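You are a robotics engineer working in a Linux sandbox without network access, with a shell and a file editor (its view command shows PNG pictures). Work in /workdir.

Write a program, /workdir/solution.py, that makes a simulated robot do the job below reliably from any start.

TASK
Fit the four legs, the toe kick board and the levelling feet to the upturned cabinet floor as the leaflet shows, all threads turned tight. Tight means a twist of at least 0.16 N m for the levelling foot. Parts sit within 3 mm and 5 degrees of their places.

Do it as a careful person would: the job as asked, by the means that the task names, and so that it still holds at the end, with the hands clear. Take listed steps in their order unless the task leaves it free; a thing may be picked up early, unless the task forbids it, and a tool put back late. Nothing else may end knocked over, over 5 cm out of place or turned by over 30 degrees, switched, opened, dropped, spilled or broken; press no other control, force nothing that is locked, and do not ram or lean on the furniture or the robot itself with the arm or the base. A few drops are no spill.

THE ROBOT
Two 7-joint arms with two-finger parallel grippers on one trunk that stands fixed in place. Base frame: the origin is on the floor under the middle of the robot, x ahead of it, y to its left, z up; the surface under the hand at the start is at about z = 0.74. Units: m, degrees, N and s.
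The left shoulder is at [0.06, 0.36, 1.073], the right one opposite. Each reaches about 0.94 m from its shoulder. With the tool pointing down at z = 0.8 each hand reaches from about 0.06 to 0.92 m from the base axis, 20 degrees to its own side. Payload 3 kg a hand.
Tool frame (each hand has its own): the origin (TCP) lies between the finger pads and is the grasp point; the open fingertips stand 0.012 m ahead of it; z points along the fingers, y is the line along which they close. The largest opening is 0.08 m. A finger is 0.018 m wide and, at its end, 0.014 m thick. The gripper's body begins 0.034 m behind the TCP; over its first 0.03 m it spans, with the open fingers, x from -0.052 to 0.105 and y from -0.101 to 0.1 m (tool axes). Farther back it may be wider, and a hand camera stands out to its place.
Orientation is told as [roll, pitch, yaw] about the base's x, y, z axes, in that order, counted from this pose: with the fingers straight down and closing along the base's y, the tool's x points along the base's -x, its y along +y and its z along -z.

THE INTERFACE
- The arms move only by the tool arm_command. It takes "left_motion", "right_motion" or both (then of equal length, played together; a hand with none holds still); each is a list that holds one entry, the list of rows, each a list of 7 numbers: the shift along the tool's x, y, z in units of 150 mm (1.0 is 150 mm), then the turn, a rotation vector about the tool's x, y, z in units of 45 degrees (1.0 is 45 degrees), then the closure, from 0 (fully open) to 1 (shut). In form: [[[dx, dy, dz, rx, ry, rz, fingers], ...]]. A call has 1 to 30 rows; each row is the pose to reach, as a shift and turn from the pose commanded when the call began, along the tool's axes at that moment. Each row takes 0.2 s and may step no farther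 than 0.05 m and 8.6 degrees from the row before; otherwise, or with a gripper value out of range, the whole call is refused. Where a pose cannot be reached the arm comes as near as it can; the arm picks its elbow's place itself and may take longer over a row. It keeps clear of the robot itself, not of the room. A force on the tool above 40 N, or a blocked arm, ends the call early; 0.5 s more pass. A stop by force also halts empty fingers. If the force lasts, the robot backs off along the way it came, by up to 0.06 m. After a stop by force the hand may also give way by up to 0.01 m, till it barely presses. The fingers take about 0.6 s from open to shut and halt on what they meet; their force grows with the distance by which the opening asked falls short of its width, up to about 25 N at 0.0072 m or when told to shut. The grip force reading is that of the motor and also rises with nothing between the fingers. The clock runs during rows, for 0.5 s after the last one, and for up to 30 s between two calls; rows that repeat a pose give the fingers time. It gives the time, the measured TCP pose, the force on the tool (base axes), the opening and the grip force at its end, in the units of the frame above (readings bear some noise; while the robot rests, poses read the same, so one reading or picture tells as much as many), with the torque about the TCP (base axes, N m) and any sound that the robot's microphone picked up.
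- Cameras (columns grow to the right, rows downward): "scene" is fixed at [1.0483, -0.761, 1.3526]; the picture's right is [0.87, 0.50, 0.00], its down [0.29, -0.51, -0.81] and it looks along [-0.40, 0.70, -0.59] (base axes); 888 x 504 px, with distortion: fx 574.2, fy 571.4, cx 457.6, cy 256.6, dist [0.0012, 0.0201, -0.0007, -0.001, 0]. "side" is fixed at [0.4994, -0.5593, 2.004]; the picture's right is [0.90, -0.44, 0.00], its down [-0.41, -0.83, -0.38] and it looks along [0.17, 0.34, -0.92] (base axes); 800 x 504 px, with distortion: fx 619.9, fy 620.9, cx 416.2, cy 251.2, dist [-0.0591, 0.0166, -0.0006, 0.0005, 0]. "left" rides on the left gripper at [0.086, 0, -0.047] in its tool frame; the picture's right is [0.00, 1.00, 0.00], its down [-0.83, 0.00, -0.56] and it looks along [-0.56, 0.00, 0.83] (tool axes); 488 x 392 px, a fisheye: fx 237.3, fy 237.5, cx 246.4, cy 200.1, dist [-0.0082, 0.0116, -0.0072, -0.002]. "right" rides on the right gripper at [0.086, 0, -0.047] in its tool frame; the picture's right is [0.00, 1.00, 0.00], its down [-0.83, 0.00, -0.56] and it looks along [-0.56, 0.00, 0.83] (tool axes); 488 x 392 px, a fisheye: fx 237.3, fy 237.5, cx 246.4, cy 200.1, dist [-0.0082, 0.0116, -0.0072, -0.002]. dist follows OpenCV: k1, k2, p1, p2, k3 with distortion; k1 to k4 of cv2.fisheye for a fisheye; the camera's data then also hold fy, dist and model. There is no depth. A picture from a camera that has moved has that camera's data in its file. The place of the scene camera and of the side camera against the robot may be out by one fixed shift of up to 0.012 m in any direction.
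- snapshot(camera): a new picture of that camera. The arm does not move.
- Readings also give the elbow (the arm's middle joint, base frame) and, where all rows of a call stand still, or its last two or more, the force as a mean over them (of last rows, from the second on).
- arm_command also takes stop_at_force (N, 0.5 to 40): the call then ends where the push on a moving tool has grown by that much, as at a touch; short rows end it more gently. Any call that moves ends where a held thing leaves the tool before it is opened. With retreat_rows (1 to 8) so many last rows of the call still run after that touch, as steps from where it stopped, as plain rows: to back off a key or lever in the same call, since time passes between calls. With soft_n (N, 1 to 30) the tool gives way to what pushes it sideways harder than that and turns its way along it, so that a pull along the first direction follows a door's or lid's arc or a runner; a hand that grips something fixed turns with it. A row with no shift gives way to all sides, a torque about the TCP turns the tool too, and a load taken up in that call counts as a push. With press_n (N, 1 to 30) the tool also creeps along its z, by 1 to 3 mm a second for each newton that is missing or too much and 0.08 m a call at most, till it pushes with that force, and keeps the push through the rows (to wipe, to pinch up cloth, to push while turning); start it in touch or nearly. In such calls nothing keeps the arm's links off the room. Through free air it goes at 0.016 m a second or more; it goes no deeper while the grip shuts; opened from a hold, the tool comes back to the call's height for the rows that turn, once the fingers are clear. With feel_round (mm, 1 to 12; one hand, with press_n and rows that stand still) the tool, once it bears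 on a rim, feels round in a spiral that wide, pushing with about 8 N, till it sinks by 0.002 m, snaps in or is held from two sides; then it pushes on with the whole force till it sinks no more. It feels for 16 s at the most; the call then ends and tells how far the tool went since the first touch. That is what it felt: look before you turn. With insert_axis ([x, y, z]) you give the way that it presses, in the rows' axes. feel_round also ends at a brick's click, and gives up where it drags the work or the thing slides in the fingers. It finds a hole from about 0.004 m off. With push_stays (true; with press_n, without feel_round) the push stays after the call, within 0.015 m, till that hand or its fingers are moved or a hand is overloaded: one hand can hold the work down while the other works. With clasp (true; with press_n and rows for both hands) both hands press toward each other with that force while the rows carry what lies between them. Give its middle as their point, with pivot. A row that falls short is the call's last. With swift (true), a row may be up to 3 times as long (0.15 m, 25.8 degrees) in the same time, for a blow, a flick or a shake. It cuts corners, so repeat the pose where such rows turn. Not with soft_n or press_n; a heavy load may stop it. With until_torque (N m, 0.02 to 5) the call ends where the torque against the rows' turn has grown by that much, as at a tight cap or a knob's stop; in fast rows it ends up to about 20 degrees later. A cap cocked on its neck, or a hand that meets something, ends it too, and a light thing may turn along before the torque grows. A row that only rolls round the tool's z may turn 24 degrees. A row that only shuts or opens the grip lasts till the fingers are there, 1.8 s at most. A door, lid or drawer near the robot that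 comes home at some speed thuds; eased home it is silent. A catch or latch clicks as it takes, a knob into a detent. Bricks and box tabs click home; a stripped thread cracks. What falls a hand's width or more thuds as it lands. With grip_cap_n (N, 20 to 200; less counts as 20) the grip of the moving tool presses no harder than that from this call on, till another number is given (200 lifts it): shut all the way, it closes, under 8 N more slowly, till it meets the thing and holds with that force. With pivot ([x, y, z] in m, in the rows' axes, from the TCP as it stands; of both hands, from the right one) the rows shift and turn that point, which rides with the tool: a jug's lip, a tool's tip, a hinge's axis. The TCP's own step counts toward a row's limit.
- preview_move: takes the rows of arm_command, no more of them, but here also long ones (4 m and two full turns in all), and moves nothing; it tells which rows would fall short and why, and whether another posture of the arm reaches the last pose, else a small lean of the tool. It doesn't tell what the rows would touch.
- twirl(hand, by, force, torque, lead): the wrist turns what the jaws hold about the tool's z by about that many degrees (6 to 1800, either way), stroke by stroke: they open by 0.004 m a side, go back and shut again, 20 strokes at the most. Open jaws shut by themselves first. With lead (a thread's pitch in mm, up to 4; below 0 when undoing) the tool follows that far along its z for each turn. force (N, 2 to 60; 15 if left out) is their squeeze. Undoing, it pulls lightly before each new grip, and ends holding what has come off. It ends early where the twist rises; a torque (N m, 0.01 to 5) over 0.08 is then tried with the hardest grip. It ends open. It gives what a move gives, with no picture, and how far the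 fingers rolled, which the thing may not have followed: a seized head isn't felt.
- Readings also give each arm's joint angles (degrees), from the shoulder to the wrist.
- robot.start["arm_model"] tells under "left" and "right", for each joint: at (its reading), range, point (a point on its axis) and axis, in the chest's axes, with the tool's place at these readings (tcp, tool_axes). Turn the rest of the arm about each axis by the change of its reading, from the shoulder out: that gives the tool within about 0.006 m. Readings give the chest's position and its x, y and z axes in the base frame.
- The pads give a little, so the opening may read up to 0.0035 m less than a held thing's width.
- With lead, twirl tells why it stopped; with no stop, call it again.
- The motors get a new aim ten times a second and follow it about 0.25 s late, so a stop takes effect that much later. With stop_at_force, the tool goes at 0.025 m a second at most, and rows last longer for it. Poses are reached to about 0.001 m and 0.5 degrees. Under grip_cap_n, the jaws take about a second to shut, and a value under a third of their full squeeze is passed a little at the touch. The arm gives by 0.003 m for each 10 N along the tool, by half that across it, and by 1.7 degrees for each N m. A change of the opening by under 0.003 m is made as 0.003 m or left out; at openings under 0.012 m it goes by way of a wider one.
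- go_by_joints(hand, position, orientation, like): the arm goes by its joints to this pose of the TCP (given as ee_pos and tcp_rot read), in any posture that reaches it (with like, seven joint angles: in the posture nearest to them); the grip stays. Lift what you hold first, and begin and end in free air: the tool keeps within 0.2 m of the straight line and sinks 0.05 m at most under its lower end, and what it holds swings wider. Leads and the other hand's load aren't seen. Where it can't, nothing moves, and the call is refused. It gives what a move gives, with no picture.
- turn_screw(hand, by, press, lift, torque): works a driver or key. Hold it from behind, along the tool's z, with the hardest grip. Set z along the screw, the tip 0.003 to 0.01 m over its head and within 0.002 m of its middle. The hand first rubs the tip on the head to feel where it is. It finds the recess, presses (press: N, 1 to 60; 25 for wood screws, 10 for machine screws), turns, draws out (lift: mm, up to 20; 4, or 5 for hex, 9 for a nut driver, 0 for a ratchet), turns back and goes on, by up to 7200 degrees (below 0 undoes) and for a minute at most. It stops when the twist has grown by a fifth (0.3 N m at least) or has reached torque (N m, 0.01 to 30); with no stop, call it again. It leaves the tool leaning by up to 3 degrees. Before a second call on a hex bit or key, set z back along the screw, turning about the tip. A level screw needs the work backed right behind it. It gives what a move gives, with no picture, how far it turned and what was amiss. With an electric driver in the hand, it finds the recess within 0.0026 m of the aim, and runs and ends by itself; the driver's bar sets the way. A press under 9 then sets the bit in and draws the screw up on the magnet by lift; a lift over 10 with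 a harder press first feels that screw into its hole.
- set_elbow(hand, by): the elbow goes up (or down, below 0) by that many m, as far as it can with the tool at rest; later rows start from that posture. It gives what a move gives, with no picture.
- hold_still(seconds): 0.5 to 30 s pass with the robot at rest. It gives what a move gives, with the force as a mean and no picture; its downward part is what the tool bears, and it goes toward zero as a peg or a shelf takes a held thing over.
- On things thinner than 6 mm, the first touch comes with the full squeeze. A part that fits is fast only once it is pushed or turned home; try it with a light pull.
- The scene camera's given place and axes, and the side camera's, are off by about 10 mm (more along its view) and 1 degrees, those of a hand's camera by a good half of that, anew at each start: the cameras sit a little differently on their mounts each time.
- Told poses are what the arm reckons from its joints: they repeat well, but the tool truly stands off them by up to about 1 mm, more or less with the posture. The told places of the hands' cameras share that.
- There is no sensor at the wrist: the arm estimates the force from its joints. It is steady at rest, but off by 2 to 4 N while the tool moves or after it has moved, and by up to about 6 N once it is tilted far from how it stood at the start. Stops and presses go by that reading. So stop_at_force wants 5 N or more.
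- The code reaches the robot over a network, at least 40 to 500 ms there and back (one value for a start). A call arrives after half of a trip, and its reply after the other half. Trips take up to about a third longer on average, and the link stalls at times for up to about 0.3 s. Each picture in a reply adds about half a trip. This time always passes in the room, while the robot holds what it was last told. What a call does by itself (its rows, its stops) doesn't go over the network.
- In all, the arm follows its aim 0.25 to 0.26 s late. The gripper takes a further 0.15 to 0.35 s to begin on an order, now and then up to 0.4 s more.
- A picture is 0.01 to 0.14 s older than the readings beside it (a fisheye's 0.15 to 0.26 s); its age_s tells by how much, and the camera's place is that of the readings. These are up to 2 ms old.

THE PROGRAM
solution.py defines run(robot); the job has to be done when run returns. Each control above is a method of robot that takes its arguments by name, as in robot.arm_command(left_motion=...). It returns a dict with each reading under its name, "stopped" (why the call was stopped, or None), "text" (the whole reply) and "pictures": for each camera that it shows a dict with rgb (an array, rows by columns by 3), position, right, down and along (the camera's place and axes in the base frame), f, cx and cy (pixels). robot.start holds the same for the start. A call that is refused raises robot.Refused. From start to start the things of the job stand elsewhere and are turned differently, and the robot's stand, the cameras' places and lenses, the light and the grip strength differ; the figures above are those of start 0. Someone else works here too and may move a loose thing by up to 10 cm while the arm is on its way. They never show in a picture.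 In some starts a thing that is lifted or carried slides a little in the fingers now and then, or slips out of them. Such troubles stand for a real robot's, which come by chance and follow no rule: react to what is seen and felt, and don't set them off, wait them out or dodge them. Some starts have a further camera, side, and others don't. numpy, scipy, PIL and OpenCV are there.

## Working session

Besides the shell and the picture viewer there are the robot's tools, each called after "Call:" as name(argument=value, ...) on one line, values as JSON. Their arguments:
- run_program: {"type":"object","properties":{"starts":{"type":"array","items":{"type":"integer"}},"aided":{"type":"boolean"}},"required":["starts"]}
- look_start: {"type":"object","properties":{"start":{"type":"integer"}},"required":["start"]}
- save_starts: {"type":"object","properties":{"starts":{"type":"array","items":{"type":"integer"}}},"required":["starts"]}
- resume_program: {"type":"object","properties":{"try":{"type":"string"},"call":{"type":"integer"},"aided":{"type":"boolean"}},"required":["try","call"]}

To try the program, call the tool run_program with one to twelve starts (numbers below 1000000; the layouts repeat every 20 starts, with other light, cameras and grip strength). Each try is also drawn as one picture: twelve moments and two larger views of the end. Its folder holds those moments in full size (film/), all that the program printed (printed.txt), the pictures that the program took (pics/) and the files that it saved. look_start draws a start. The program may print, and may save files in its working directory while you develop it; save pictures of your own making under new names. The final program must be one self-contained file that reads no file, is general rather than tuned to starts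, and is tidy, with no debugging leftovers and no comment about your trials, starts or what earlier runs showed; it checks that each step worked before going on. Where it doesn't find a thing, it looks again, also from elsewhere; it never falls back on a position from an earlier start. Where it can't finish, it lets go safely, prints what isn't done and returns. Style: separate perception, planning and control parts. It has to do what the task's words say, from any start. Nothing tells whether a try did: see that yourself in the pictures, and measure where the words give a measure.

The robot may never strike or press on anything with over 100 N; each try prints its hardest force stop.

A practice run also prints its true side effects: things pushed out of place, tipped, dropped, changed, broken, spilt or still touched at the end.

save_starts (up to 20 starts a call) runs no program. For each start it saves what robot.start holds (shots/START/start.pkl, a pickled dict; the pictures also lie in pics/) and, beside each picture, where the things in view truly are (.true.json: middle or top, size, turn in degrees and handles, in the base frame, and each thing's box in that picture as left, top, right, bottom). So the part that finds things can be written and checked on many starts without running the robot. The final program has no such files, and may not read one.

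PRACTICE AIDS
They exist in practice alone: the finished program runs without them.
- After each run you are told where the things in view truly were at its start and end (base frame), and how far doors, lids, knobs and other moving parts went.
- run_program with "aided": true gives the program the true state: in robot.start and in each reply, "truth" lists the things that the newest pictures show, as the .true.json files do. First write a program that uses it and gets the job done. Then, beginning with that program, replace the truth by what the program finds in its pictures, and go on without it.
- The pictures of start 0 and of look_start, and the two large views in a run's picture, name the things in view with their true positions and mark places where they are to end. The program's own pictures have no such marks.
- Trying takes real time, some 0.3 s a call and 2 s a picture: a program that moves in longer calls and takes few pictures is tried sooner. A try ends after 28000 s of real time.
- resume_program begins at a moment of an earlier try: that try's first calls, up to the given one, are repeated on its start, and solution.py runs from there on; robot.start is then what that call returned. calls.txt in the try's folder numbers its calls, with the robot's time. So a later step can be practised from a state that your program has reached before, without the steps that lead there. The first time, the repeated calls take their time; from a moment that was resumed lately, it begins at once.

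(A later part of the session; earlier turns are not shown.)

```bash
cd /workdir && cat src/p1_model.py
```

```text
"""Fits four legs, the toe kick board and four levelling feet to an upturned cabinet floor.

The file has five parts: the shapes of the things, perception (hand cameras), planning (grasps
and paths), control (the arms) and the job itself.  Units are metres, degrees and newtons; a
pose is a 4 x 4 matrix in the base frame.
"""
import itertools
from collections import deque, namedtuple

import cv2
import numpy as np
from scipy.ndimage import uniform_filter
from scipy.optimize import linear_sum_assignment
from scipy.spatial.transform import Rotation

# =============================================================================================
# Geometry and the shapes of the things
# =============================================================================================

X, Y, Z = np.eye(3)


def unit(v):
    return v / np.maximum(np.linalg.norm(v, axis=-1, keepdims=True), 1e-12)


def wrap(degrees, period=360.0):
    return (degrees + period / 2) % period - period / 2


def angle_between(a, b):
    return np.degrees(np.arccos(np.clip(np.sum(unit(a) * unit(b), axis=-1), -1, 1)))


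def turn(axis, degrees):
    """The pose that turns about an axis through the origin."""
    pose = np.eye(4)
    pose[:3, :3] = Rotation.from_rotvec(np.radians(degrees) * unit(np.asarray(axis, float))).as_matrix()
    return pose


def shift(*vector):
    pose = np.eye(4)
    pose[:3, 3] = np.ravel(vector)
    return pose


def upright(position, yaw=0.0):
    return shift(position) @ turn(Z, yaw)


def yaw_of(pose):
    return np.degrees(np.arctan2(pose[1, 0] - pose[0, 1], pose[0, 0] + pose[1, 1]))


def tilt_of(pose):
    return angle_between(pose[:3, 2], Z)


def transform(pose, points):
    return np.asarray(points) @ pose[:3, :3].T + pose[:3, 3]


def invert(pose):
    inverse = np.eye(4)
    inverse[:3, :3] = pose[:3, :3].T
    inverse[:3, 3] = -pose[:3, :3].T @ pose[:3, 3]
    return inverse


def distance(a, b):
    return np.linalg.norm(a[:3, 3] - b[:3, 3])


def rotation_between(a, b):
    """The turn from pose a to pose b, as a rotation vector in degrees along a's axes."""
    return Rotation.from_matrix(a[:3, :3].T @ b[:3, :3]).as_rotvec(degrees=True)


# A solid is a box or an upright cylinder in its thing's frame.
Solid = namedtuple("Solid", "round centre half colour")


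def box(colour, x, y, z):
    low, high = np.sort([x, y, z], axis=1).T
    return Solid(False, (low + high) / 2, (high - low) / 2, colour)


def cylinder(colour, radius, z, at=(0.0, 0.0)):
    return Solid(True, np.array([*at, np.mean(z)]), np.array([radius, radius, (z[1] - z[0]) / 2]), colour)


def span(middle, width):
    return middle - width / 2, middle + width / 2


TABLE_Z = 0.74
FLOOR_THICKNESS, SOCKET_HEIGHT, SOCKET_WIDTH = 0.018, 0.022, 0.036
SOCKETS = [(0.105, 0.075), (-0.105, 0.075), (0.105, -0.075), (-0.105, -0.075)]
LEG_RADIUS, LEG_HEIGHT, SPIGOT_LENGTH = 0.0169, 0.073, 0.017
FOOT_RADIUS, FOOT_THICKNESS, STUD_RADIUS, STUD_LENGTH = 0.025, 0.013, 0.0103, 0.024
THREAD_LENGTH, THREAD_PITCH = 0.012, 0.004
BOARD_THICKNESS, BOARD_HEIGHT = 0.012, 0.092
RING_OFFSET, RING_RADIUS, RING_Z = 0.040, 0.0214, (-0.006, 0.010)
RACK_HEIGHT, HOLDER_HEIGHT, HOLDER_SEAT = 0.030, 0.032, 0.008
RACK_HOLES = list(itertools.product((-0.105, -0.035, 0.035, 0.105), (-0.035, 0.035)))
SKIN = 0.0002

# Origins: the floor's and the rack's at the middle of the top face, a leg's at its shoulder,
# a foot's under its disc, the board's in the middle of its plate, the holder's on the table.
# An opening is a dark skin on the face that it is in.
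SHAPES = {
    "floor": [box("wood", span(0, 0.3034), span(0, 0.259), (-FLOOR_THICKNESS, 0))] + [
        solid for x, y in SOCKETS for solid in (
            cylinder("black", 0.034, (0, 0.0033), (x, y)),
            box("black", span(x, SOCKET_WIDTH), span(y, SOCKET_WIDTH), (0, 0.0205)),
            box("hollow", span(x, 0.0227), span(y, 0.0227), span(0.0205, SKIN)))],
    "rack": [box("oak", span(0, 0.28), span(0, 0.14), (-RACK_HEIGHT, 0))] + [
        cylinder("hole", 0.012, span(0, SKIN), at) for at in RACK_HOLES],
    "holder": [box("oak", span(x, 0.04), (0.007 * side, 0.0395 * side), (0, HOLDER_HEIGHT))
               for x in (-0.06, 0.06) for side in (-1, 1)],
    "leg": [cylinder("black", LEG_RADIUS, (0, LEG_HEIGHT)),
            box("black", span(0, 0.0208), span(0, 0.0208), (-SPIGOT_LENGTH, 0)),
            cylinder("hollow", 0.0109, span(LEG_HEIGHT, SKIN))],
    "foot": [cylinder("grey", FOOT_RADIUS, (0.0013, FOOT_THICKNESS)),
             cylinder("grey", STUD_RADIUS, (-0.0215, 0.0013))],
    "board": [box("wood", span(0, 0.3037), span(0, 0.0117), span(0, 0.0914))] + [
        solid for x in (-0.105, 0.105) for solid in (
            cylinder("black", RING_RADIUS, RING_Z, (x, -RING_OFFSET)),
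            box("black", span(x, 0.017), (-0.021, -0.006), RING_Z),
            box("black", span(x, 0.039), (-0.009, -0.006), span(np.mean(RING_Z), 0.029)))],
}
STANDING_HEIGHT = {"floor": TABLE_Z + FLOOR_THICKNESS, "rack": TABLE_Z + RACK_HEIGHT, "holder": TABLE_Z}

FULL_OPENING, FINGERTIP = 0.08, 0.012
TOOL_DOWN = turn(Y, 180)


def finger_solids(opening):
    """The fingers in the tool frame."""
    return [solid for side in (-1, 1) for solid in (
        box("gripper", span(0, 0.018), (side * opening / 2, side * (opening / 2 + 0.014)), (-0.012, FINGERTIP)),
        box("gripper", span(0, 0.022), (side * (opening / 2 + 0.002), side * (opening / 2 + 0.026)),
            (-0.036, -0.008)))]


HAND_SOLIDS = [box("gripper", span(0, 0.04), span(0, 0.204), (-0.06, -0.034)),
               box("gripper", span(0, 0.064), span(0, 0.204), (-0.11, -0.055)),
               box("gripper", (0.03, 0.105), span(0, 0.05), (-0.09, -0.034)),
               cylinder("gripper", 0.052, (-0.26, -0.06))]


class Thing:
    """A rigid thing, the pose that it is believed to have (None: unknown) and the place it sits in."""

    def __init__(self, kind, pose=None, solids=None, place=None):
        self.kind, self.pose, self.solids, self.place = kind, pose, solids or SHAPES[kind], place

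    def at(self, pose, place=None):
        return Thing(self.kind, pose, self.solids, place)


class Place:
    """A seat for a part on some thing (None: the table).

    The part fits it at each of the yaws, and sinks by the depth from the first touch to the seat.
    """

    def __init__(self, base, offset, yaws=(0,), depth=0.0):
        self.base, self.offset, self.yaws, self.depth = base, offset, yaws, depth

    def pose(self, yaw=0.0):
        return (self.base.pose if self.base else np.eye(4)) @ self.offset @ turn(Z, yaw)


def signed_distance(solid, points):
    """The distance from points, given in its thing's frame, to a solid; below 0 inside."""
    local = points - solid.centre
    if solid.round:
        gap = np.stack([np.hypot(local[..., 0], local[..., 1]) - solid.half[0],
                        np.abs(local[..., 2]) - solid.half[2]], axis=-1)
    else:
        gap = np.abs(local) - solid.half
    return np.linalg.norm(np.maximum(gap, 0), axis=-1) + np.minimum(gap.max(axis=-1), 0)


def surface_points(solids, spacing):
    """Points spread over the surfaces of some solids."""
    points = []
    for solid in solids:
        steps = [np.linspace(-1, 1, max(2, int(np.ceil(2 * h / spacing)) + 1)) for h in solid.half]
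        grid = np.array(list(itertools.product(*steps)))
        grid = grid[np.abs(grid).max(axis=1) == 1]
        if solid.round:
            grid[:, :2] = unit(grid[:, :2]) * np.abs(grid[:, :2]).max(axis=1, keepdims=True)
        points.append(solid.centre + grid * solid.half)
    return np.vstack(points)
```

```bash
cd /workdir && sed -n 1,420p src/p2_perception.py
```

```text
# =============================================================================================
# Perception
# =============================================================================================

# Colours against the table top's, as logarithms: brightness, red over blue, green over both.
# Each has its usual value and the range of its brightness from shade to gloss.
Colour = namedtuple("Colour", "usual darkest brightest")
COLOURS = {
    "table": Colour((0.0, 0.0, 0.0), -0.7, 0.3),
    "wood": Colour((0.35, 0.24, -0.09), -0.3, 0.7),
    "oak": Colour((0.3, 0.47, -0.065), -0.5, 0.6),
    "grey": Colour((0.0, -0.01, -0.10), -0.4, 0.35),
    "black": Colour((-0.75, 0.02, -0.10), -2.0, -0.2),
    "hollow": Colour((-1.3, 0.02, -0.10), -3.0, -0.6),
    "hole": Colour((-0.9, 0.4, -0.07), -2.5, -0.4),
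    "gripper": Colour((0.7, 0.0, -0.10), 0.5, 1.2),
}
COLOUR_NAMES = list(COLOURS)
USUAL_COLOURS = np.array([colour.usual for colour in COLOURS.values()])
COLOUR_AXES = np.array([[1 / 3, 1 / 3, 1 / 3], [1, 0, -1], [-0.5, 1, -0.5]])
COLOUR_WEIGHTS = np.array([1.0, 1.6, 3.5])
USUAL_LEVELS = np.exp(USUAL_COLOURS @ np.linalg.inv(COLOUR_AXES).T)
BRIGHTNESS_RANGES = np.array([colour[1:] for colour in COLOURS.values()])
TABLE, BLACK, GRIPPER = map(COLOUR_NAMES.index, ("table", "black", "gripper"))


def told_pose(picture):
    pose = shift(picture["position"])
    pose[:3, :3] = Rotation.from_matrix(
        np.column_stack([picture["right"], picture["down"], picture["along"]])).as_matrix()
    return pose


class HandCamera:
    """A fisheye camera on a gripper.  Its pose is how it is found to sit against its told mount."""

    def __init__(self, picture, tool):
        self.focal = np.array([picture["f"], picture["fy"]])
        self.centre = np.array([picture["cx"], picture["cy"]])
        self.distortion = np.asarray(picture["dist"], float)
        self.mount, self.pose = invert(tool) @ told_pose(picture), np.eye(4)
        rows, columns = picture["rgb"].shape[:2]
        self.pixel_rays = self._rays(np.dstack(np.meshgrid(np.arange(columns), np.arange(rows))))
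        rim = cv2.blur(picture["rgb"].max(axis=2), (5, 5)) <= 6
        rim &= angle_between(self.pixel_rays, Z) > 45
        self.field = cv2.erode(np.uint8(~rim), np.ones((13, 13), np.uint8), borderValue=0) > 0

    def _bend(self, angle):
        return angle * np.polyval([*self.distortion[::-1], 1], angle ** 2)

    def _rays(self, pixels):
        flat = (pixels - self.centre) / self.focal
        angles = np.linspace(0, 1.35, 200)
        angle = np.interp(np.linalg.norm(flat, axis=-1), self._bend(angles), angles)[..., None]
        return np.concatenate([unit(flat) * np.sin(angle), np.cos(angle)], axis=-1)

    def project(self, points):
        angle = np.arctan2(np.linalg.norm(points[..., :2], axis=-1), points[..., 2])
        bent = self._bend(np.minimum(angle, 1.35))[..., None]
        return unit(points[..., :2]) * bent * self.focal + self.centre


class View:
    """One picture of a hand camera, its colours set against the table top's."""

    def __init__(self, camera, picture, opening):
        self.camera, self.opening = camera, opening
        self.told_tool = told_pose(picture) @ invert(camera.mount)
        self.gripper = Thing("gripper", self.told_tool, finger_solids(opening) + HAND_SOLIDS[:2])
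        rgb = picture["rgb"].astype(np.float32) + 4
        smooth = np.log(cv2.GaussianBlur(rgb, (0, 0), 1.2))
        table = self._table_colour(smooth)
        self.tones = np.float32((smooth - table) @ COLOUR_AXES.T)
        self.levels = cv2.GaussianBlur(rgb, (0, 0), 0.6) / np.exp(table)

    def _table_colour(self, log_rgb):
        """The table top is the greenest of the large surfaces under the camera."""
        downward = self.camera.pixel_rays @ self.pose[2, :3] < -0.45
        pixels = log_rgb[self.camera.field & downward]
        green = pixels @ COLOUR_AXES[2]
        return np.median(pixels[green > np.percentile(green, 95) - 0.04], axis=0)

    @property
    def pose(self):
        return self.gripper.pose @ self.camera.mount @ self.camera.pose

    def project(self, points):
        return self.camera.project(transform(invert(self.pose), points))

    def sample(self, image, pixels):
        """An image's values at these pixels; 0 outside the camera's field."""
        rows, columns = image.shape[:2]
        u = np.clip(np.rint(pixels[..., 0]).astype(int), 0, columns - 1)
        v = np.clip(np.rint(pixels[..., 1]).astype(int), 0, rows - 1)
        return image[v, u] * self.camera.field[v, u]

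    def likeness(self, name):
        """For each pixel, from 0 to 1, how well it has this colour."""
        usual, darkest, brightest = COLOURS[name]
        light = self.tones[..., 0]
        off = np.maximum(np.maximum(darkest - light, light - brightest), 0) / 0.12
        grain = 1 + np.maximum(-light - 0.4, 0)
        hue, table_hue = (np.sum(((self.tones[..., 1:] - centre) / (0.09, 0.04)) ** 2, axis=-1) / grain ** 2
                          for centre in (usual[1:], 0))
        return np.exp(-0.5 * (off ** 2 + hue + 2 * np.maximum(hue - table_hue, 0)))

    def expected(self, things):
        """For each pixel, the colour and the depth that it would have if the things were as believed."""
        rays = self.camera.pixel_rays[::2, ::2]
        colours, _, depth = cast(things + [self.gripper], self.pose[:3, 3],
                                 rays.reshape(-1, 3) @ self.pose[:3, :3].T)
        size = self.tones.shape[1::-1]
        return [cv2.resize(np.float32(image).reshape(rays.shape[:2]), size, interpolation=cv2.INTER_NEAREST)
                for image in (colours, depth)]


# ---- What a camera would see

def entry_depths(solid, origin, rays):
    """How far along each ray a solid is entered (all in its thing's frame); inf for a miss."""
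    start = origin - solid.centre
    rays = np.where(np.abs(rays) < 1e-9, 1e-9, rays)
    a, b = (-solid.half - start) / rays, (solid.half - start) / rays
    near, far = np.minimum(a, b).max(axis=1), np.maximum(a, b).min(axis=1)
    if solid.round:
        square = np.sum(rays[:, :2] ** 2, axis=1)
        middle = -(rays[:, :2] @ start[:2]) / square
        chord = middle ** 2 - (start[:2] @ start[:2] - solid.half[0] ** 2) / square
        root = np.sqrt(np.maximum(chord, 0))
        near = np.maximum(near, middle - root)
        far = np.where(chord > 0, np.minimum(far, middle + root), -np.inf)
    return np.where((near < far) & (near > 0), near, np.inf)


def cast(things, origin, rays):
    """The colour that each ray meets first, the index of the thing (-1: the table) and its depth."""
    depth = np.full(len(rays), 10.0)
    colours, owners = np.full(len(rays), TABLE), np.full(len(rays), -1)
    for index, thing in enumerate(things):
        start, local = transform(invert(thing.pose), origin), rays @ thing.pose[:3, :3]
        for solid in thing.solids:
            offset = solid.centre - start
            near = np.flatnonzero(offset @ offset - (local @ offset) ** 2 <= solid.half @ solid.half)
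            if len(near):
                entry = entry_depths(solid, start, local[near])
                first = entry < depth[near]
                depth[near[first]] = entry[first]
                colours[near[first]], owners[near[first]] = COLOUR_NAMES.index(solid.colour), index
    return colours, owners, depth


def outline(solid, eye, spacing):
    """Points of a solid's outline as seen from an eye, with tangents and outward directions."""
    eye = eye - solid.centre
    pieces = []

    def line(middle, axis, outward):
        count = max(2, int(2 * solid.half[axis] / spacing))
        along = np.eye(3)[axis]
        steps = ((np.arange(count) + 0.5) / count * 2 - 1) * solid.half[axis]
        pieces.append((middle + np.outer(steps, along), np.tile(along, (count, 1)), np.tile(outward, (count, 1))))

    if solid.round:
        radius = solid.half[0]
        angles = np.linspace(0, 2 * np.pi, max(12, int(2 * np.pi * radius / spacing)), endpoint=False)
        normals = np.column_stack([np.cos(angles), np.sin(angles), 0 * angles])
        for end in (-1, 1):
            rim = normals[(normals @ eye > radius) != (end * eye[2] > solid.half[2])]
            pieces.append((rim * radius + end * solid.half[2] * Z, rim[:, [1, 0, 2]] * (-1, 1, 0), rim + end * Z))
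        reach = np.hypot(eye[0], eye[1])
        if reach > radius and solid.half[2] > 0.001:
            for side in (-1, 1):
                angle = np.arctan2(eye[1], eye[0]) + side * np.arccos(radius / reach)
                normal = np.array([np.cos(angle), np.sin(angle), 0])
                line(normal * radius, 2, normal)
    else:
        for axis, one, other in itertools.product(range(3), (-1, 1), (-1, 1)):
            i, j = (axis + 1) % 3, (axis + 2) % 3
            if solid.half[axis] > 0.001 and (one * eye[i] > solid.half[i]) != (other * eye[j] > solid.half[j]):
                outward = np.eye(3)[i] * one + np.eye(3)[j] * other
                line(outward * solid.half, axis, outward)
    if not pieces:
        return np.zeros((3, 0, 3))
    points, tangents, outwards = (np.vstack(part) for part in zip(*pieces))
    return np.array([points + solid.centre, tangents, outwards])


Edges = namedtuple("Edges", "points pixels normals inside outside")
PAD_BORDER = (0.0088, 0.0100, -0.0068)


def visible_edges(view, thing, scene):
    """The points of a thing's outline that should show in a view as a step in colour."""
    eye = view.pose[:3, 3]
    local_eye = transform(invert(thing.pose), eye)
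    outlines = [outline(solid, local_eye, 0.018 * np.linalg.norm(local_eye - solid.centre))
                for solid in thing.solids]
    own = np.concatenate([np.full(part.shape[1], COLOUR_NAMES.index(solid.colour))
                          for solid, part in zip(thing.solids, outlines)])
    points, tangents, outwards = np.concatenate(outlines, axis=1) @ thing.pose[:3, :3].T
    points = points + thing.pose[:3, 3]
    rays = unit(points - eye)
    across = unit(np.cross(rays, tangents))
    across *= np.sign(np.sum(across * outwards, axis=1, keepdims=True))
    things = [thing] + [other for other in scene if other is not thing] + [view.gripper]
    probes = [rays + step * across for step in (-0.005, 0.006, 0.016)]
    colours, owners, _ = cast(things, eye, unit(np.vstack(probes)))
    inside, outside, beyond = colours.reshape(3, -1)
    keep = ((owners[:len(points)] == 0) & (inside == own) & (outside != inside) & (outside == beyond)
            & (outside != GRIPPER) & view.sample(view.camera.field, view.project(points)))
    return edges_in_view(view, points[keep], tangents[keep], across[keep], inside[keep], outside[keep])


def pad_edges(view):
    """The borders between the dark pads and the light fingers: marks that ride with the tool."""
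    parts = []
    for side, step in itertools.product((-1, 1), np.linspace(-0.0055, 0.0055, 12)):
        border = side * (view.opening / 2 + PAD_BORDER[1])
        parts += [((PAD_BORDER[0], border, step), Z, side * Y), ((step, border, PAD_BORDER[2]), X, side * Y)]
    points, tangents, across = np.array(parts).transpose(1, 0, 2) @ view.gripper.pose[:3, :3].T
    return edges_in_view(view, points + view.gripper.pose[:3, 3], tangents, across,
                         np.full(len(parts), BLACK), np.full(len(parts), GRIPPER))


def edges_in_view(view, points, tangents, across, inside, outside):
    pixels = view.project(points)
    normals = unit(view.project(points + 1e-4 * tangents) - pixels)[:, ::-1] * (1, -1)
    normals *= np.sign(np.sum(normals * (view.project(points + 1e-4 * across) - pixels), axis=1, keepdims=True))
    return Edges(points, pixels, normals, inside, outside)


def measure_edges(view, edges, window):
    """How many pixels outward of each expected edge the real one lies, and whether it shows."""
    steps = np.arange(-window - 2, window + 2.1, 0.5)
    pixels, along = edges.pixels[:, None] + steps[:, None] * edges.normals[:, None], edges.normals[:, None, ::-1] * (1, -1)
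    profile = np.mean([cv2.remap(view.levels, np.float32(pixels + aside * along), None, cv2.INTER_LINEAR,
                                 borderMode=cv2.BORDER_REPLICATE) for aside in (-1.3, 0, 1.3)], axis=0)
    # Against the table, shadows and unknown backdrops make it necessary to go by the colours seen.
    metric = COLOUR_AXES * COLOUR_WEIGHTS[:, None]
    inside, outside, backdrop = USUAL_LEVELS[edges.inside], USUAL_LEVELS[edges.outside], edges.outside == TABLE
    light = np.clip(np.log(profile[:, :3]).mean(axis=(1, 2)), *BRIGHTNESS_RANGES[edges.inside].T)
    inside *= np.exp(backdrop * (light - USUAL_COLOURS[edges.inside, 0]))[:, None]
    seen = profile[:, -3:].mean(axis=1)
    backdrop &= np.linalg.norm(np.log(seen / inside) @ metric.T, axis=1) > 0.3
    outside[backdrop] = seen[backdrop]
    middle = (inside + outside) / 2
    step = (outside - inside) / middle @ metric.T
    contrast = np.maximum(np.linalg.norm(step, axis=1, keepdims=True), 0.1)
    profile = np.einsum("nsc,nc->ns", profile / middle[:, None] @ metric.T, step / contrast)
    slope, steps = profile[:, 5:] - profile[:, :-5], steps[2:-3] + 0.25
    peaks = (slope[:, 1:-1] >= slope[:, :-2]) & (slope[:, 1:-1] > slope[:, 2:])
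    merit = np.minimum(slope[:, 1:-1], 0.8 * contrast) * np.exp(-0.4 * (steps[1:-1] / window) ** 2) * peaks
    best, rows = merit.argmax(axis=1) + 1, np.arange(len(slope))
    before, peak, after = (slope[rows, best + k] for k in (-1, 0, 1))
    offset = steps[best] + 0.25 * (after - before) / np.maximum(2 * peak - before - after, 1e-6)
    return offset, peaks[rows, best - 1] & (peak > 0.2)


# ---- Fitting poses to outlines

# How many pixels from an expected edge the real one is looked for, round by round.
WINDOWS, WIDE_WINDOWS = (9, 5, 3, 2, 2), (14, 14, 10, 6, 4, 3, 2, 2)


def slide(direction, metres):
    """A freedom of a pose, as a twist as large as it is likely to be: a shift ..."""
    return np.concatenate([np.asarray(direction) * metres, np.zeros(3)])


def swing(axis, point, degrees):
    """... or a turn about an axis through a point."""
    spin = np.asarray(axis) * np.radians(degrees)
    return np.concatenate([np.cross(point, spin), spin])


def freedoms(pose, metres, degrees):
    """Shifts along and turns about a pose's own axes, each as large as given."""
    axes = pose[:3, :3].T
    return ([slide(axis, size) for axis, size in zip(axes, metres) if size]
            + [swing(axis, pose[:3, 3], size) for axis, size in zip(axes, degrees) if size])


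def leeway(thing):
    """How a thing that nobody holds may differ from its believed pose."""
    if thing.kind in STANDING_HEIGHT:
        return freedoms(thing.pose, (0.005, 0.005, 0.0005), (0.1, 0.1, 2))
    if thing.place and thing.place.base:
        return freedoms(thing.pose, (0.002, 0.002, 0.001), (1.5, 1.5, 1))
    return freedoms(thing.pose, [0.005] * 3, [6] * 3)


def moved(pose, twists, amounts):
    """A pose after so much of each twist."""
    twist = amounts @ np.asarray(twists)
    position = pose[:3, 3]
    result = turn(twist[3:], np.degrees(np.linalg.norm(twist[3:]))) @ pose
    result[:3, 3] = position + twist[:3] + np.cross(twist[3:], position)
    return result


def edge_motion(view, edges, twists):
    """By how many pixels each edge moves outward for each twist."""
    twists = np.asarray(twists)
    velocity = twists[None, :, :3] + np.cross(twists[None, :, 3:], edges.points[:, None])
    motion = view.project(edges.points[:, None] + 0.01 * velocity) - edges.pixels[:, None]
    return np.einsum("nkc,nc->nk", motion, edges.normals) / 0.01


def fit(views, scene, thing, twists, windows, camera=None):
    """Moves a thing by its twists till its outline lies on the edges in the views.

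    If a camera is given, the way it sits on its hand is fitted too, and with it how far the tool
    truly stood off its told poses.  Returns the share of the expected edges that were found in place.
    """
    def mount_twists(pose):
        return freedoms(pose, [0.005] * 3, [0.5] * 3)

    free = {thing: twists}
    if camera:
        camera.pose, free[camera] = np.eye(4), mount_twists(np.eye(4))
        for view in views:
            view.gripper.pose, free[view.gripper] = view.told_tool, freedoms(view.told_tool, [0.0005] * 3, [0.02] * 3)
    ends = np.cumsum([0] + [len(twists) for twists in free.values()])
    slots = {mover: slice(*ends[k:k + 2]) for k, mover in enumerate(free)}
    priors, amounts = {mover: mover.pose for mover in free}, np.zeros(ends[-1])
    for window in windows:
        slopes, offsets, hits = [np.zeros((0, len(amounts)))], [np.zeros(0)], []
        for view, on_tool in itertools.product(views, (False, True) if camera and window <= 10 else (False,)):
            edges = pad_edges(view) if on_tool else visible_edges(view, thing, scene)
            if not len(edges.points):
                continue
            offset, shown = measure_edges(view, edges, window)
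            slope = np.zeros((len(offset), len(amounts)))
            if camera:
                slope[:, slots[camera]] = -edge_motion(view, edges, mount_twists(view.pose))
            if not on_tool:
                slope[:, slots[thing]] = edge_motion(view, edges, twists)
                hits.extend(shown & (np.abs(offset) < 1.3))
                if camera:
                    slope[:, slots[view.gripper]] = -edge_motion(view, edges, free[view.gripper])
            slopes.append(slope[shown])
            offsets.append(offset[shown])
        slope, offset, change = np.vstack(slopes), np.concatenate(offsets), np.zeros(len(amounts))
        for scale in np.geomspace(window, 0.3 * window, 5):
            weights = 1 / (1 + ((offset - slope @ change) / scale) ** 2) ** 2 / (0.5 * window) ** 2
            change = np.linalg.solve(slope.T * weights @ slope + np.eye(len(amounts)),
                                     slope.T * weights @ offset - amounts)
        amounts += change
        for mover in free:
            mover.pose = moved(priors[mover], free[mover], amounts[slots[mover]])
    return sum(hits) / (len(hits) + 3)


# ---- Searching for a thing

SEARCH_CORNER, SEARCH_SIZE, VOXEL = np.array([0.45, -0.85, TABLE_Z]), np.array([0.6, 1.4, 0.16]), 0.005


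def colour_hull(views, known, name, points):
    """From 0 to 1, how well points have a colour in all the views in which no known thing accounts for it."""
    total, count = np.full(len(points), 0.5 * np.log(0.2)), np.full(len(points), 0.5)
    for view in views:
        colours, depth = view.expected(known)
        if name != "table":
            depth[cv2.dilate(np.uint8(colours == COLOUR_NAMES.index(name)), np.ones((5, 5))) > 0] = 0
        pixels = view.project(points)
        seen = np.linalg.norm(points - view.pose[:3, 3], axis=1) < view.sample(depth, pixels)
        total += seen * view.sample(np.log(0.04 + view.likeness(name)), pixels)
        count += seen
    return np.exp(total / count)


def table_points(step):
    """A grid of points in the plane of the table top."""
    cells = np.indices(np.rint(SEARCH_SIZE[:2] / step).astype(int)).transpose(1, 2, 0)
    return SEARCH_CORNER + np.dstack([step * (cells + 0.5), np.zeros(cells.shape[:2])])


def colour_volume(views, known, name, area):
    """For each voxel over an area of the table, how much a colour stands out there."""
    heights = np.arange(VOXEL / 2, SEARCH_SIZE[2], VOXEL)
    points = table_points(VOXEL)[area][:, None] + np.outer(heights, Z)
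    volume = np.zeros((*area.shape, len(heights)))
    volume[area] = colour_hull(views, known, name, points.reshape(-1, 3)).reshape(points.shape[:2])
    return (volume - 0.6 * uniform_filter(volume, (11, 11, 1))) * (1 - 3 * heights)


def likely_poses(thing, views, known, area, count):
    """Poses in which a thing's solids fill the space that has their colours, the best first."""
    random = np.random.default_rng(len(views))
    probes, volumes = {}, {}
    for name in dict.fromkeys(solid.colour for solid in thing.solids if solid.half.min() > SKIN):
        cores = [solid._replace(half=np.maximum(solid.half - 0.003, 0.001))
                 for solid in thing.solids if solid.colour == name and solid.half.min() > SKIN]
        probes[name] = random.permutation(surface_points(cores, 0.004))[:90]
        volumes[name] = np.pad(colour_volume(views, known, name, area), 1, constant_values=-0.5)

    def merit(turns, positions):
        total = 0
        for name, volume in volumes.items():
            points = probes[name] @ turns.as_matrix().transpose(0, 2, 1) + positions[:, None]
            cells = np.clip(((points - SEARCH_CORNER) / VOXEL + 1).astype(int), 0, np.array(volume.shape) - 1)
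            total = total + volume[cells[..., 0], cells[..., 1], cells[..., 2]].mean(axis=1)
        return total

    tumbles = thing.kind not in STANDING_HEIGHT
    name, seeds = thing.solids[0].colour, 12000
    odds = np.maximum(volumes[name].ravel(), 0) ** 3 + 1e-12
    cells = np.unravel_index(random.choice(len(odds), seeds, p=odds / odds.sum()), volumes[name].shape)
    turns = Rotation.from_euler("xz", random.uniform(0, 360, (seeds, 2)) * (tumbles, 1), degrees=True)
    positions = SEARCH_CORNER + VOXEL * (np.column_stack(cells) - 0.5) - turns.apply(random.choice(probes[name], seeds))
    if not tumbles:
        positions[:, 2] = STANDING_HEIGHT[thing.kind]
    reach = np.linalg.norm(probes[name], axis=1).max()
    chains, tries = 80, 20
    best = np.argsort(-merit(turns, positions))[:chains]
    for size in np.geomspace(0.02, 0.002, 16):
        noise = random.normal(0, size / 2, (chains, tries, 6)) * (1, 1, tumbles, tumbles, tumbles, 1)
```

```bash
cd /workdir && sed -n 420,600p src/p2_perception.py
```

```text
        noise = random.normal(0, size / 2, (chains, tries, 6)) * (1, 1, tumbles, tumbles, tumbles, 1)
        noise[:, 0] = 0
        noise, parents = noise.reshape(-1, 6), np.repeat(best, tries)
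        turns = Rotation.from_rotvec(noise[:, 3:] / reach * 1.5) * turns[parents]
        positions = positions[parents] + noise[:, :3]
        merits = merit(turns, positions)
        best = merits.reshape(chains, tries).argmax(axis=1) + tries * np.arange(chains)
    poses = []
    for index in best[np.argsort(-merits[best])]:
        pose = shift(positions[index])
        pose[:3, :3] = turns[int(index)].as_matrix()
        if all(distance(pose, other) > 0.012 or angle_between(pose[:3, 2], other[:3, 2]) > 25 for other in poses):
            poses.append(pose)
    return poses[:count]


def best_fit(thing, poses, views, known, camera=None):
    """Fits a thing from each of some poses and leaves it at the best.  Returns how well that shows."""
    def attempt(pose):
        thing.pose = pose
        return fit(views, known, thing, leeway(thing), WIDE_WINDOWS, camera)
    return attempt(poses[0] if len(poses) == 1 else max(poses, key=attempt))


def end_for_end(thing, pose):
    """The pose in which a thing takes up about the same space, turned over."""
    middle = thing.solids[0].centre
    return pose @ shift(middle) @ turn(Y, 180) @ shift(-middle)


# ---- What is believed about the things on the table

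SEEN, CLEARLY_SEEN = 0.5, 0.8
QUARTER_TURNS, ANY_TURN = range(0, 360, 90), range(0, 360, 30)


class Scene:
    """The things on the table, kept up to date from the views."""

    def __init__(self):
        self.floor, self.rack, self.holder, self.board = map(Thing, ("floor", "rack", "holder", "board"))
        self.legs = [Thing("leg") for _ in SOCKETS]
        self.feet = [Thing("foot") for _ in SOCKETS]
        self.things = [self.floor, self.rack, self.holder, self.board] + self.legs + self.feet
        self.stands = {
            "leg": [Place(self.rack, shift(x, y, 0), QUARTER_TURNS, SPIGOT_LENGTH) for x, y in RACK_HOLES if y > 0],
            "foot": [Place(self.rack, shift(x, y, 0), ANY_TURN, STUD_LENGTH) for x, y in RACK_HOLES if y < 0],
            "board": [Place(self.holder, shift(0, 0, HOLDER_SEAT + BOARD_HEIGHT / 2), (0, 180),
                            HOLDER_HEIGHT - HOLDER_SEAT)]}
        self.views = deque(maxlen=16)
        self.area = np.zeros(table_points(VOXEL).shape[:2], np.uint8)

    def known(self, *but):
        return [thing for thing in self.things if thing.pose is not None and thing not in but]

    def occupant(self, place):
        return next((thing for thing in self.things if thing.place is place), None)

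    def riders(self, base):
        """All that sits on a thing, and on that."""
        direct = [thing for thing in self.known() if thing.place and thing.place.base is base]
        return direct + [rider for thing in direct for rider in self.riders(thing)]

    def move(self, thing, pose):
        """Notes a new pose for a thing; what sits on it goes along."""
        if thing.pose is not None:
            change = pose @ invert(thing.pose)
            for rider in self.riders(thing):
                rider.pose = change @ rider.pose
        thing.pose = pose

    def forget(self, thing):
        for lost in [thing] + self.riders(thing):
            lost.pose = lost.place = None

    def refit(self, views, things):
        """Corrects the poses of things that are about as believed.  Returns whether all of them showed."""
        shown = True
        for thing in things:
            start = thing.pose
            if thing.kind in STANDING_HEIGHT:
                start = upright([*start[:2, 3], STANDING_HEIGHT[thing.kind]], yaw_of(start))
            trial = thing.at(start, thing.place)
            if fit(views, self.known(thing), trial, leeway(trial), WINDOWS) >= SEEN:
                self.move(thing, trial.pose)
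            else:
                shown = False
        return shown

    def refit_held(self, view, part):
        """Finds how a part lies in the fingers, where it may have slid.  Returns whether it showed."""
        tool, known = view.gripper.pose, self.known(part)

        def attempt(pose):
            trial = part.at(pose)
            twists = freedoms(tool, (0.002, 0.0007, 0.003), (0.3, 2.5, 0.3))
            if part.kind == "leg":
                twists.append(swing(pose[:3, 2], pose[:3, 3], 4))
            return fit([view], known, trial, twists, WINDOWS), trial.pose

        results = [attempt(part.pose)]
        if results[0][0] < CLEARLY_SEEN:
            results += [attempt(shift(0, 0, -slid) @ tool @ turn(Y, tipped) @ invert(tool) @ part.pose)
                        for slid in np.arange(0, 0.04, 0.004) for tipped in (0, -10, 10)]
        quality, pose = max(results, key=lambda result: result[0])
        if quality >= SEEN:
            part.pose = pose
        return quality >= SEEN

    def refit_spigot(self, view, leg):
        """Finds which way the square spigot of a held leg is turned."""
        known = self.known(leg) + [Thing("leg", leg.pose, leg.solids[:1])]

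        def attempt(spin):
            trial = Thing("leg", leg.pose @ turn(Z, spin), leg.solids[1:2])
            twists = [swing(leg.pose[:3, 2], leg.pose[:3, 3], 8)] + freedoms(leg.pose, [0.0003] * 3, [0] * 3)
            return fit([view], known, trial, twists, WINDOWS[1:]), rotation_between(leg.pose, trial.pose)[2]

        quality, spin = max(map(attempt, range(-45, 45, 10)))
        if quality >= SEEN:
            leg.pose = leg.pose @ turn(Z, spin)

    def search(self, views, thing, camera=None):
        """Searches the whole table for a thing.  Returns whether it was found."""
        known, trial = self.known(thing, *self.riders(thing)), thing.at(None)
        if thing is self.rack:
            trial.solids = thing.solids + [
                solid._replace(centre=solid.centre + place.offset[:3, 3])
                for kind in ("leg", "foot") for place in self.stands[kind] for solid in SHAPES[kind][:1]]
        poses = likely_poses(trial, views, known, self.table_area(), 5)
        if thing.kind not in STANDING_HEIGHT:
            poses += [end_for_end(thing, pose) for pose in poses]
        if best_fit(trial, poses, views, known, camera) < SEEN:
            return False
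        if thing is self.floor:
            facing = -90 if thing.pose is None else yaw_of(thing.pose)
            if abs(wrap(yaw_of(trial.pose) - facing)) > 90:
                trial.pose = trial.pose @ turn(Z, 180)
        self.move(thing, trial.pose)
        return True

    def take_stock(self, views, parts):
        """Notes which of the parts stand in their stands."""
        for part, place in zip(parts, self.stands[parts[0].kind]):
            part.pose, part.place = place.pose(), place
        for part in parts:
            if not self.refit(views, [part]):
                self.forget(part)

    def note_place(self, part, places):
        """Notes which of the places a part sits in, if any."""
        for place in places:
            for yaw in place.yaws:
                seat = place.pose(yaw)
                askew = (np.linalg.norm(rotation_between(seat, part.pose)) if part.kind == "board"
                         else angle_between(seat[:3, 2], part.pose[:3, 2]))
                if distance(seat, part.pose) < 0.004 and askew < 6 and not self.occupant(place):
                    part.pose, part.place = seat, place

    def is_bare(self, points):
        """Whether the bare table top shows at each of some points."""
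        return colour_hull(self.views, self.known(), "table", points.reshape(-1, 3)).reshape(points.shape[:-1]) > 0.35

    def table_area(self):
        """Which columns of voxels stand over the table, as far as it has been seen."""
        bare = cv2.erode(np.uint8(self.is_bare(table_points(VOXEL))), np.ones((5, 5)))
        if bare.any():
            self.area = cv2.fillConvexPoly(self.area, cv2.convexHull(cv2.findNonZero(bare | self.area)), 1)
        return cv2.dilate(self.area, np.ones((9, 9))) > 0
```

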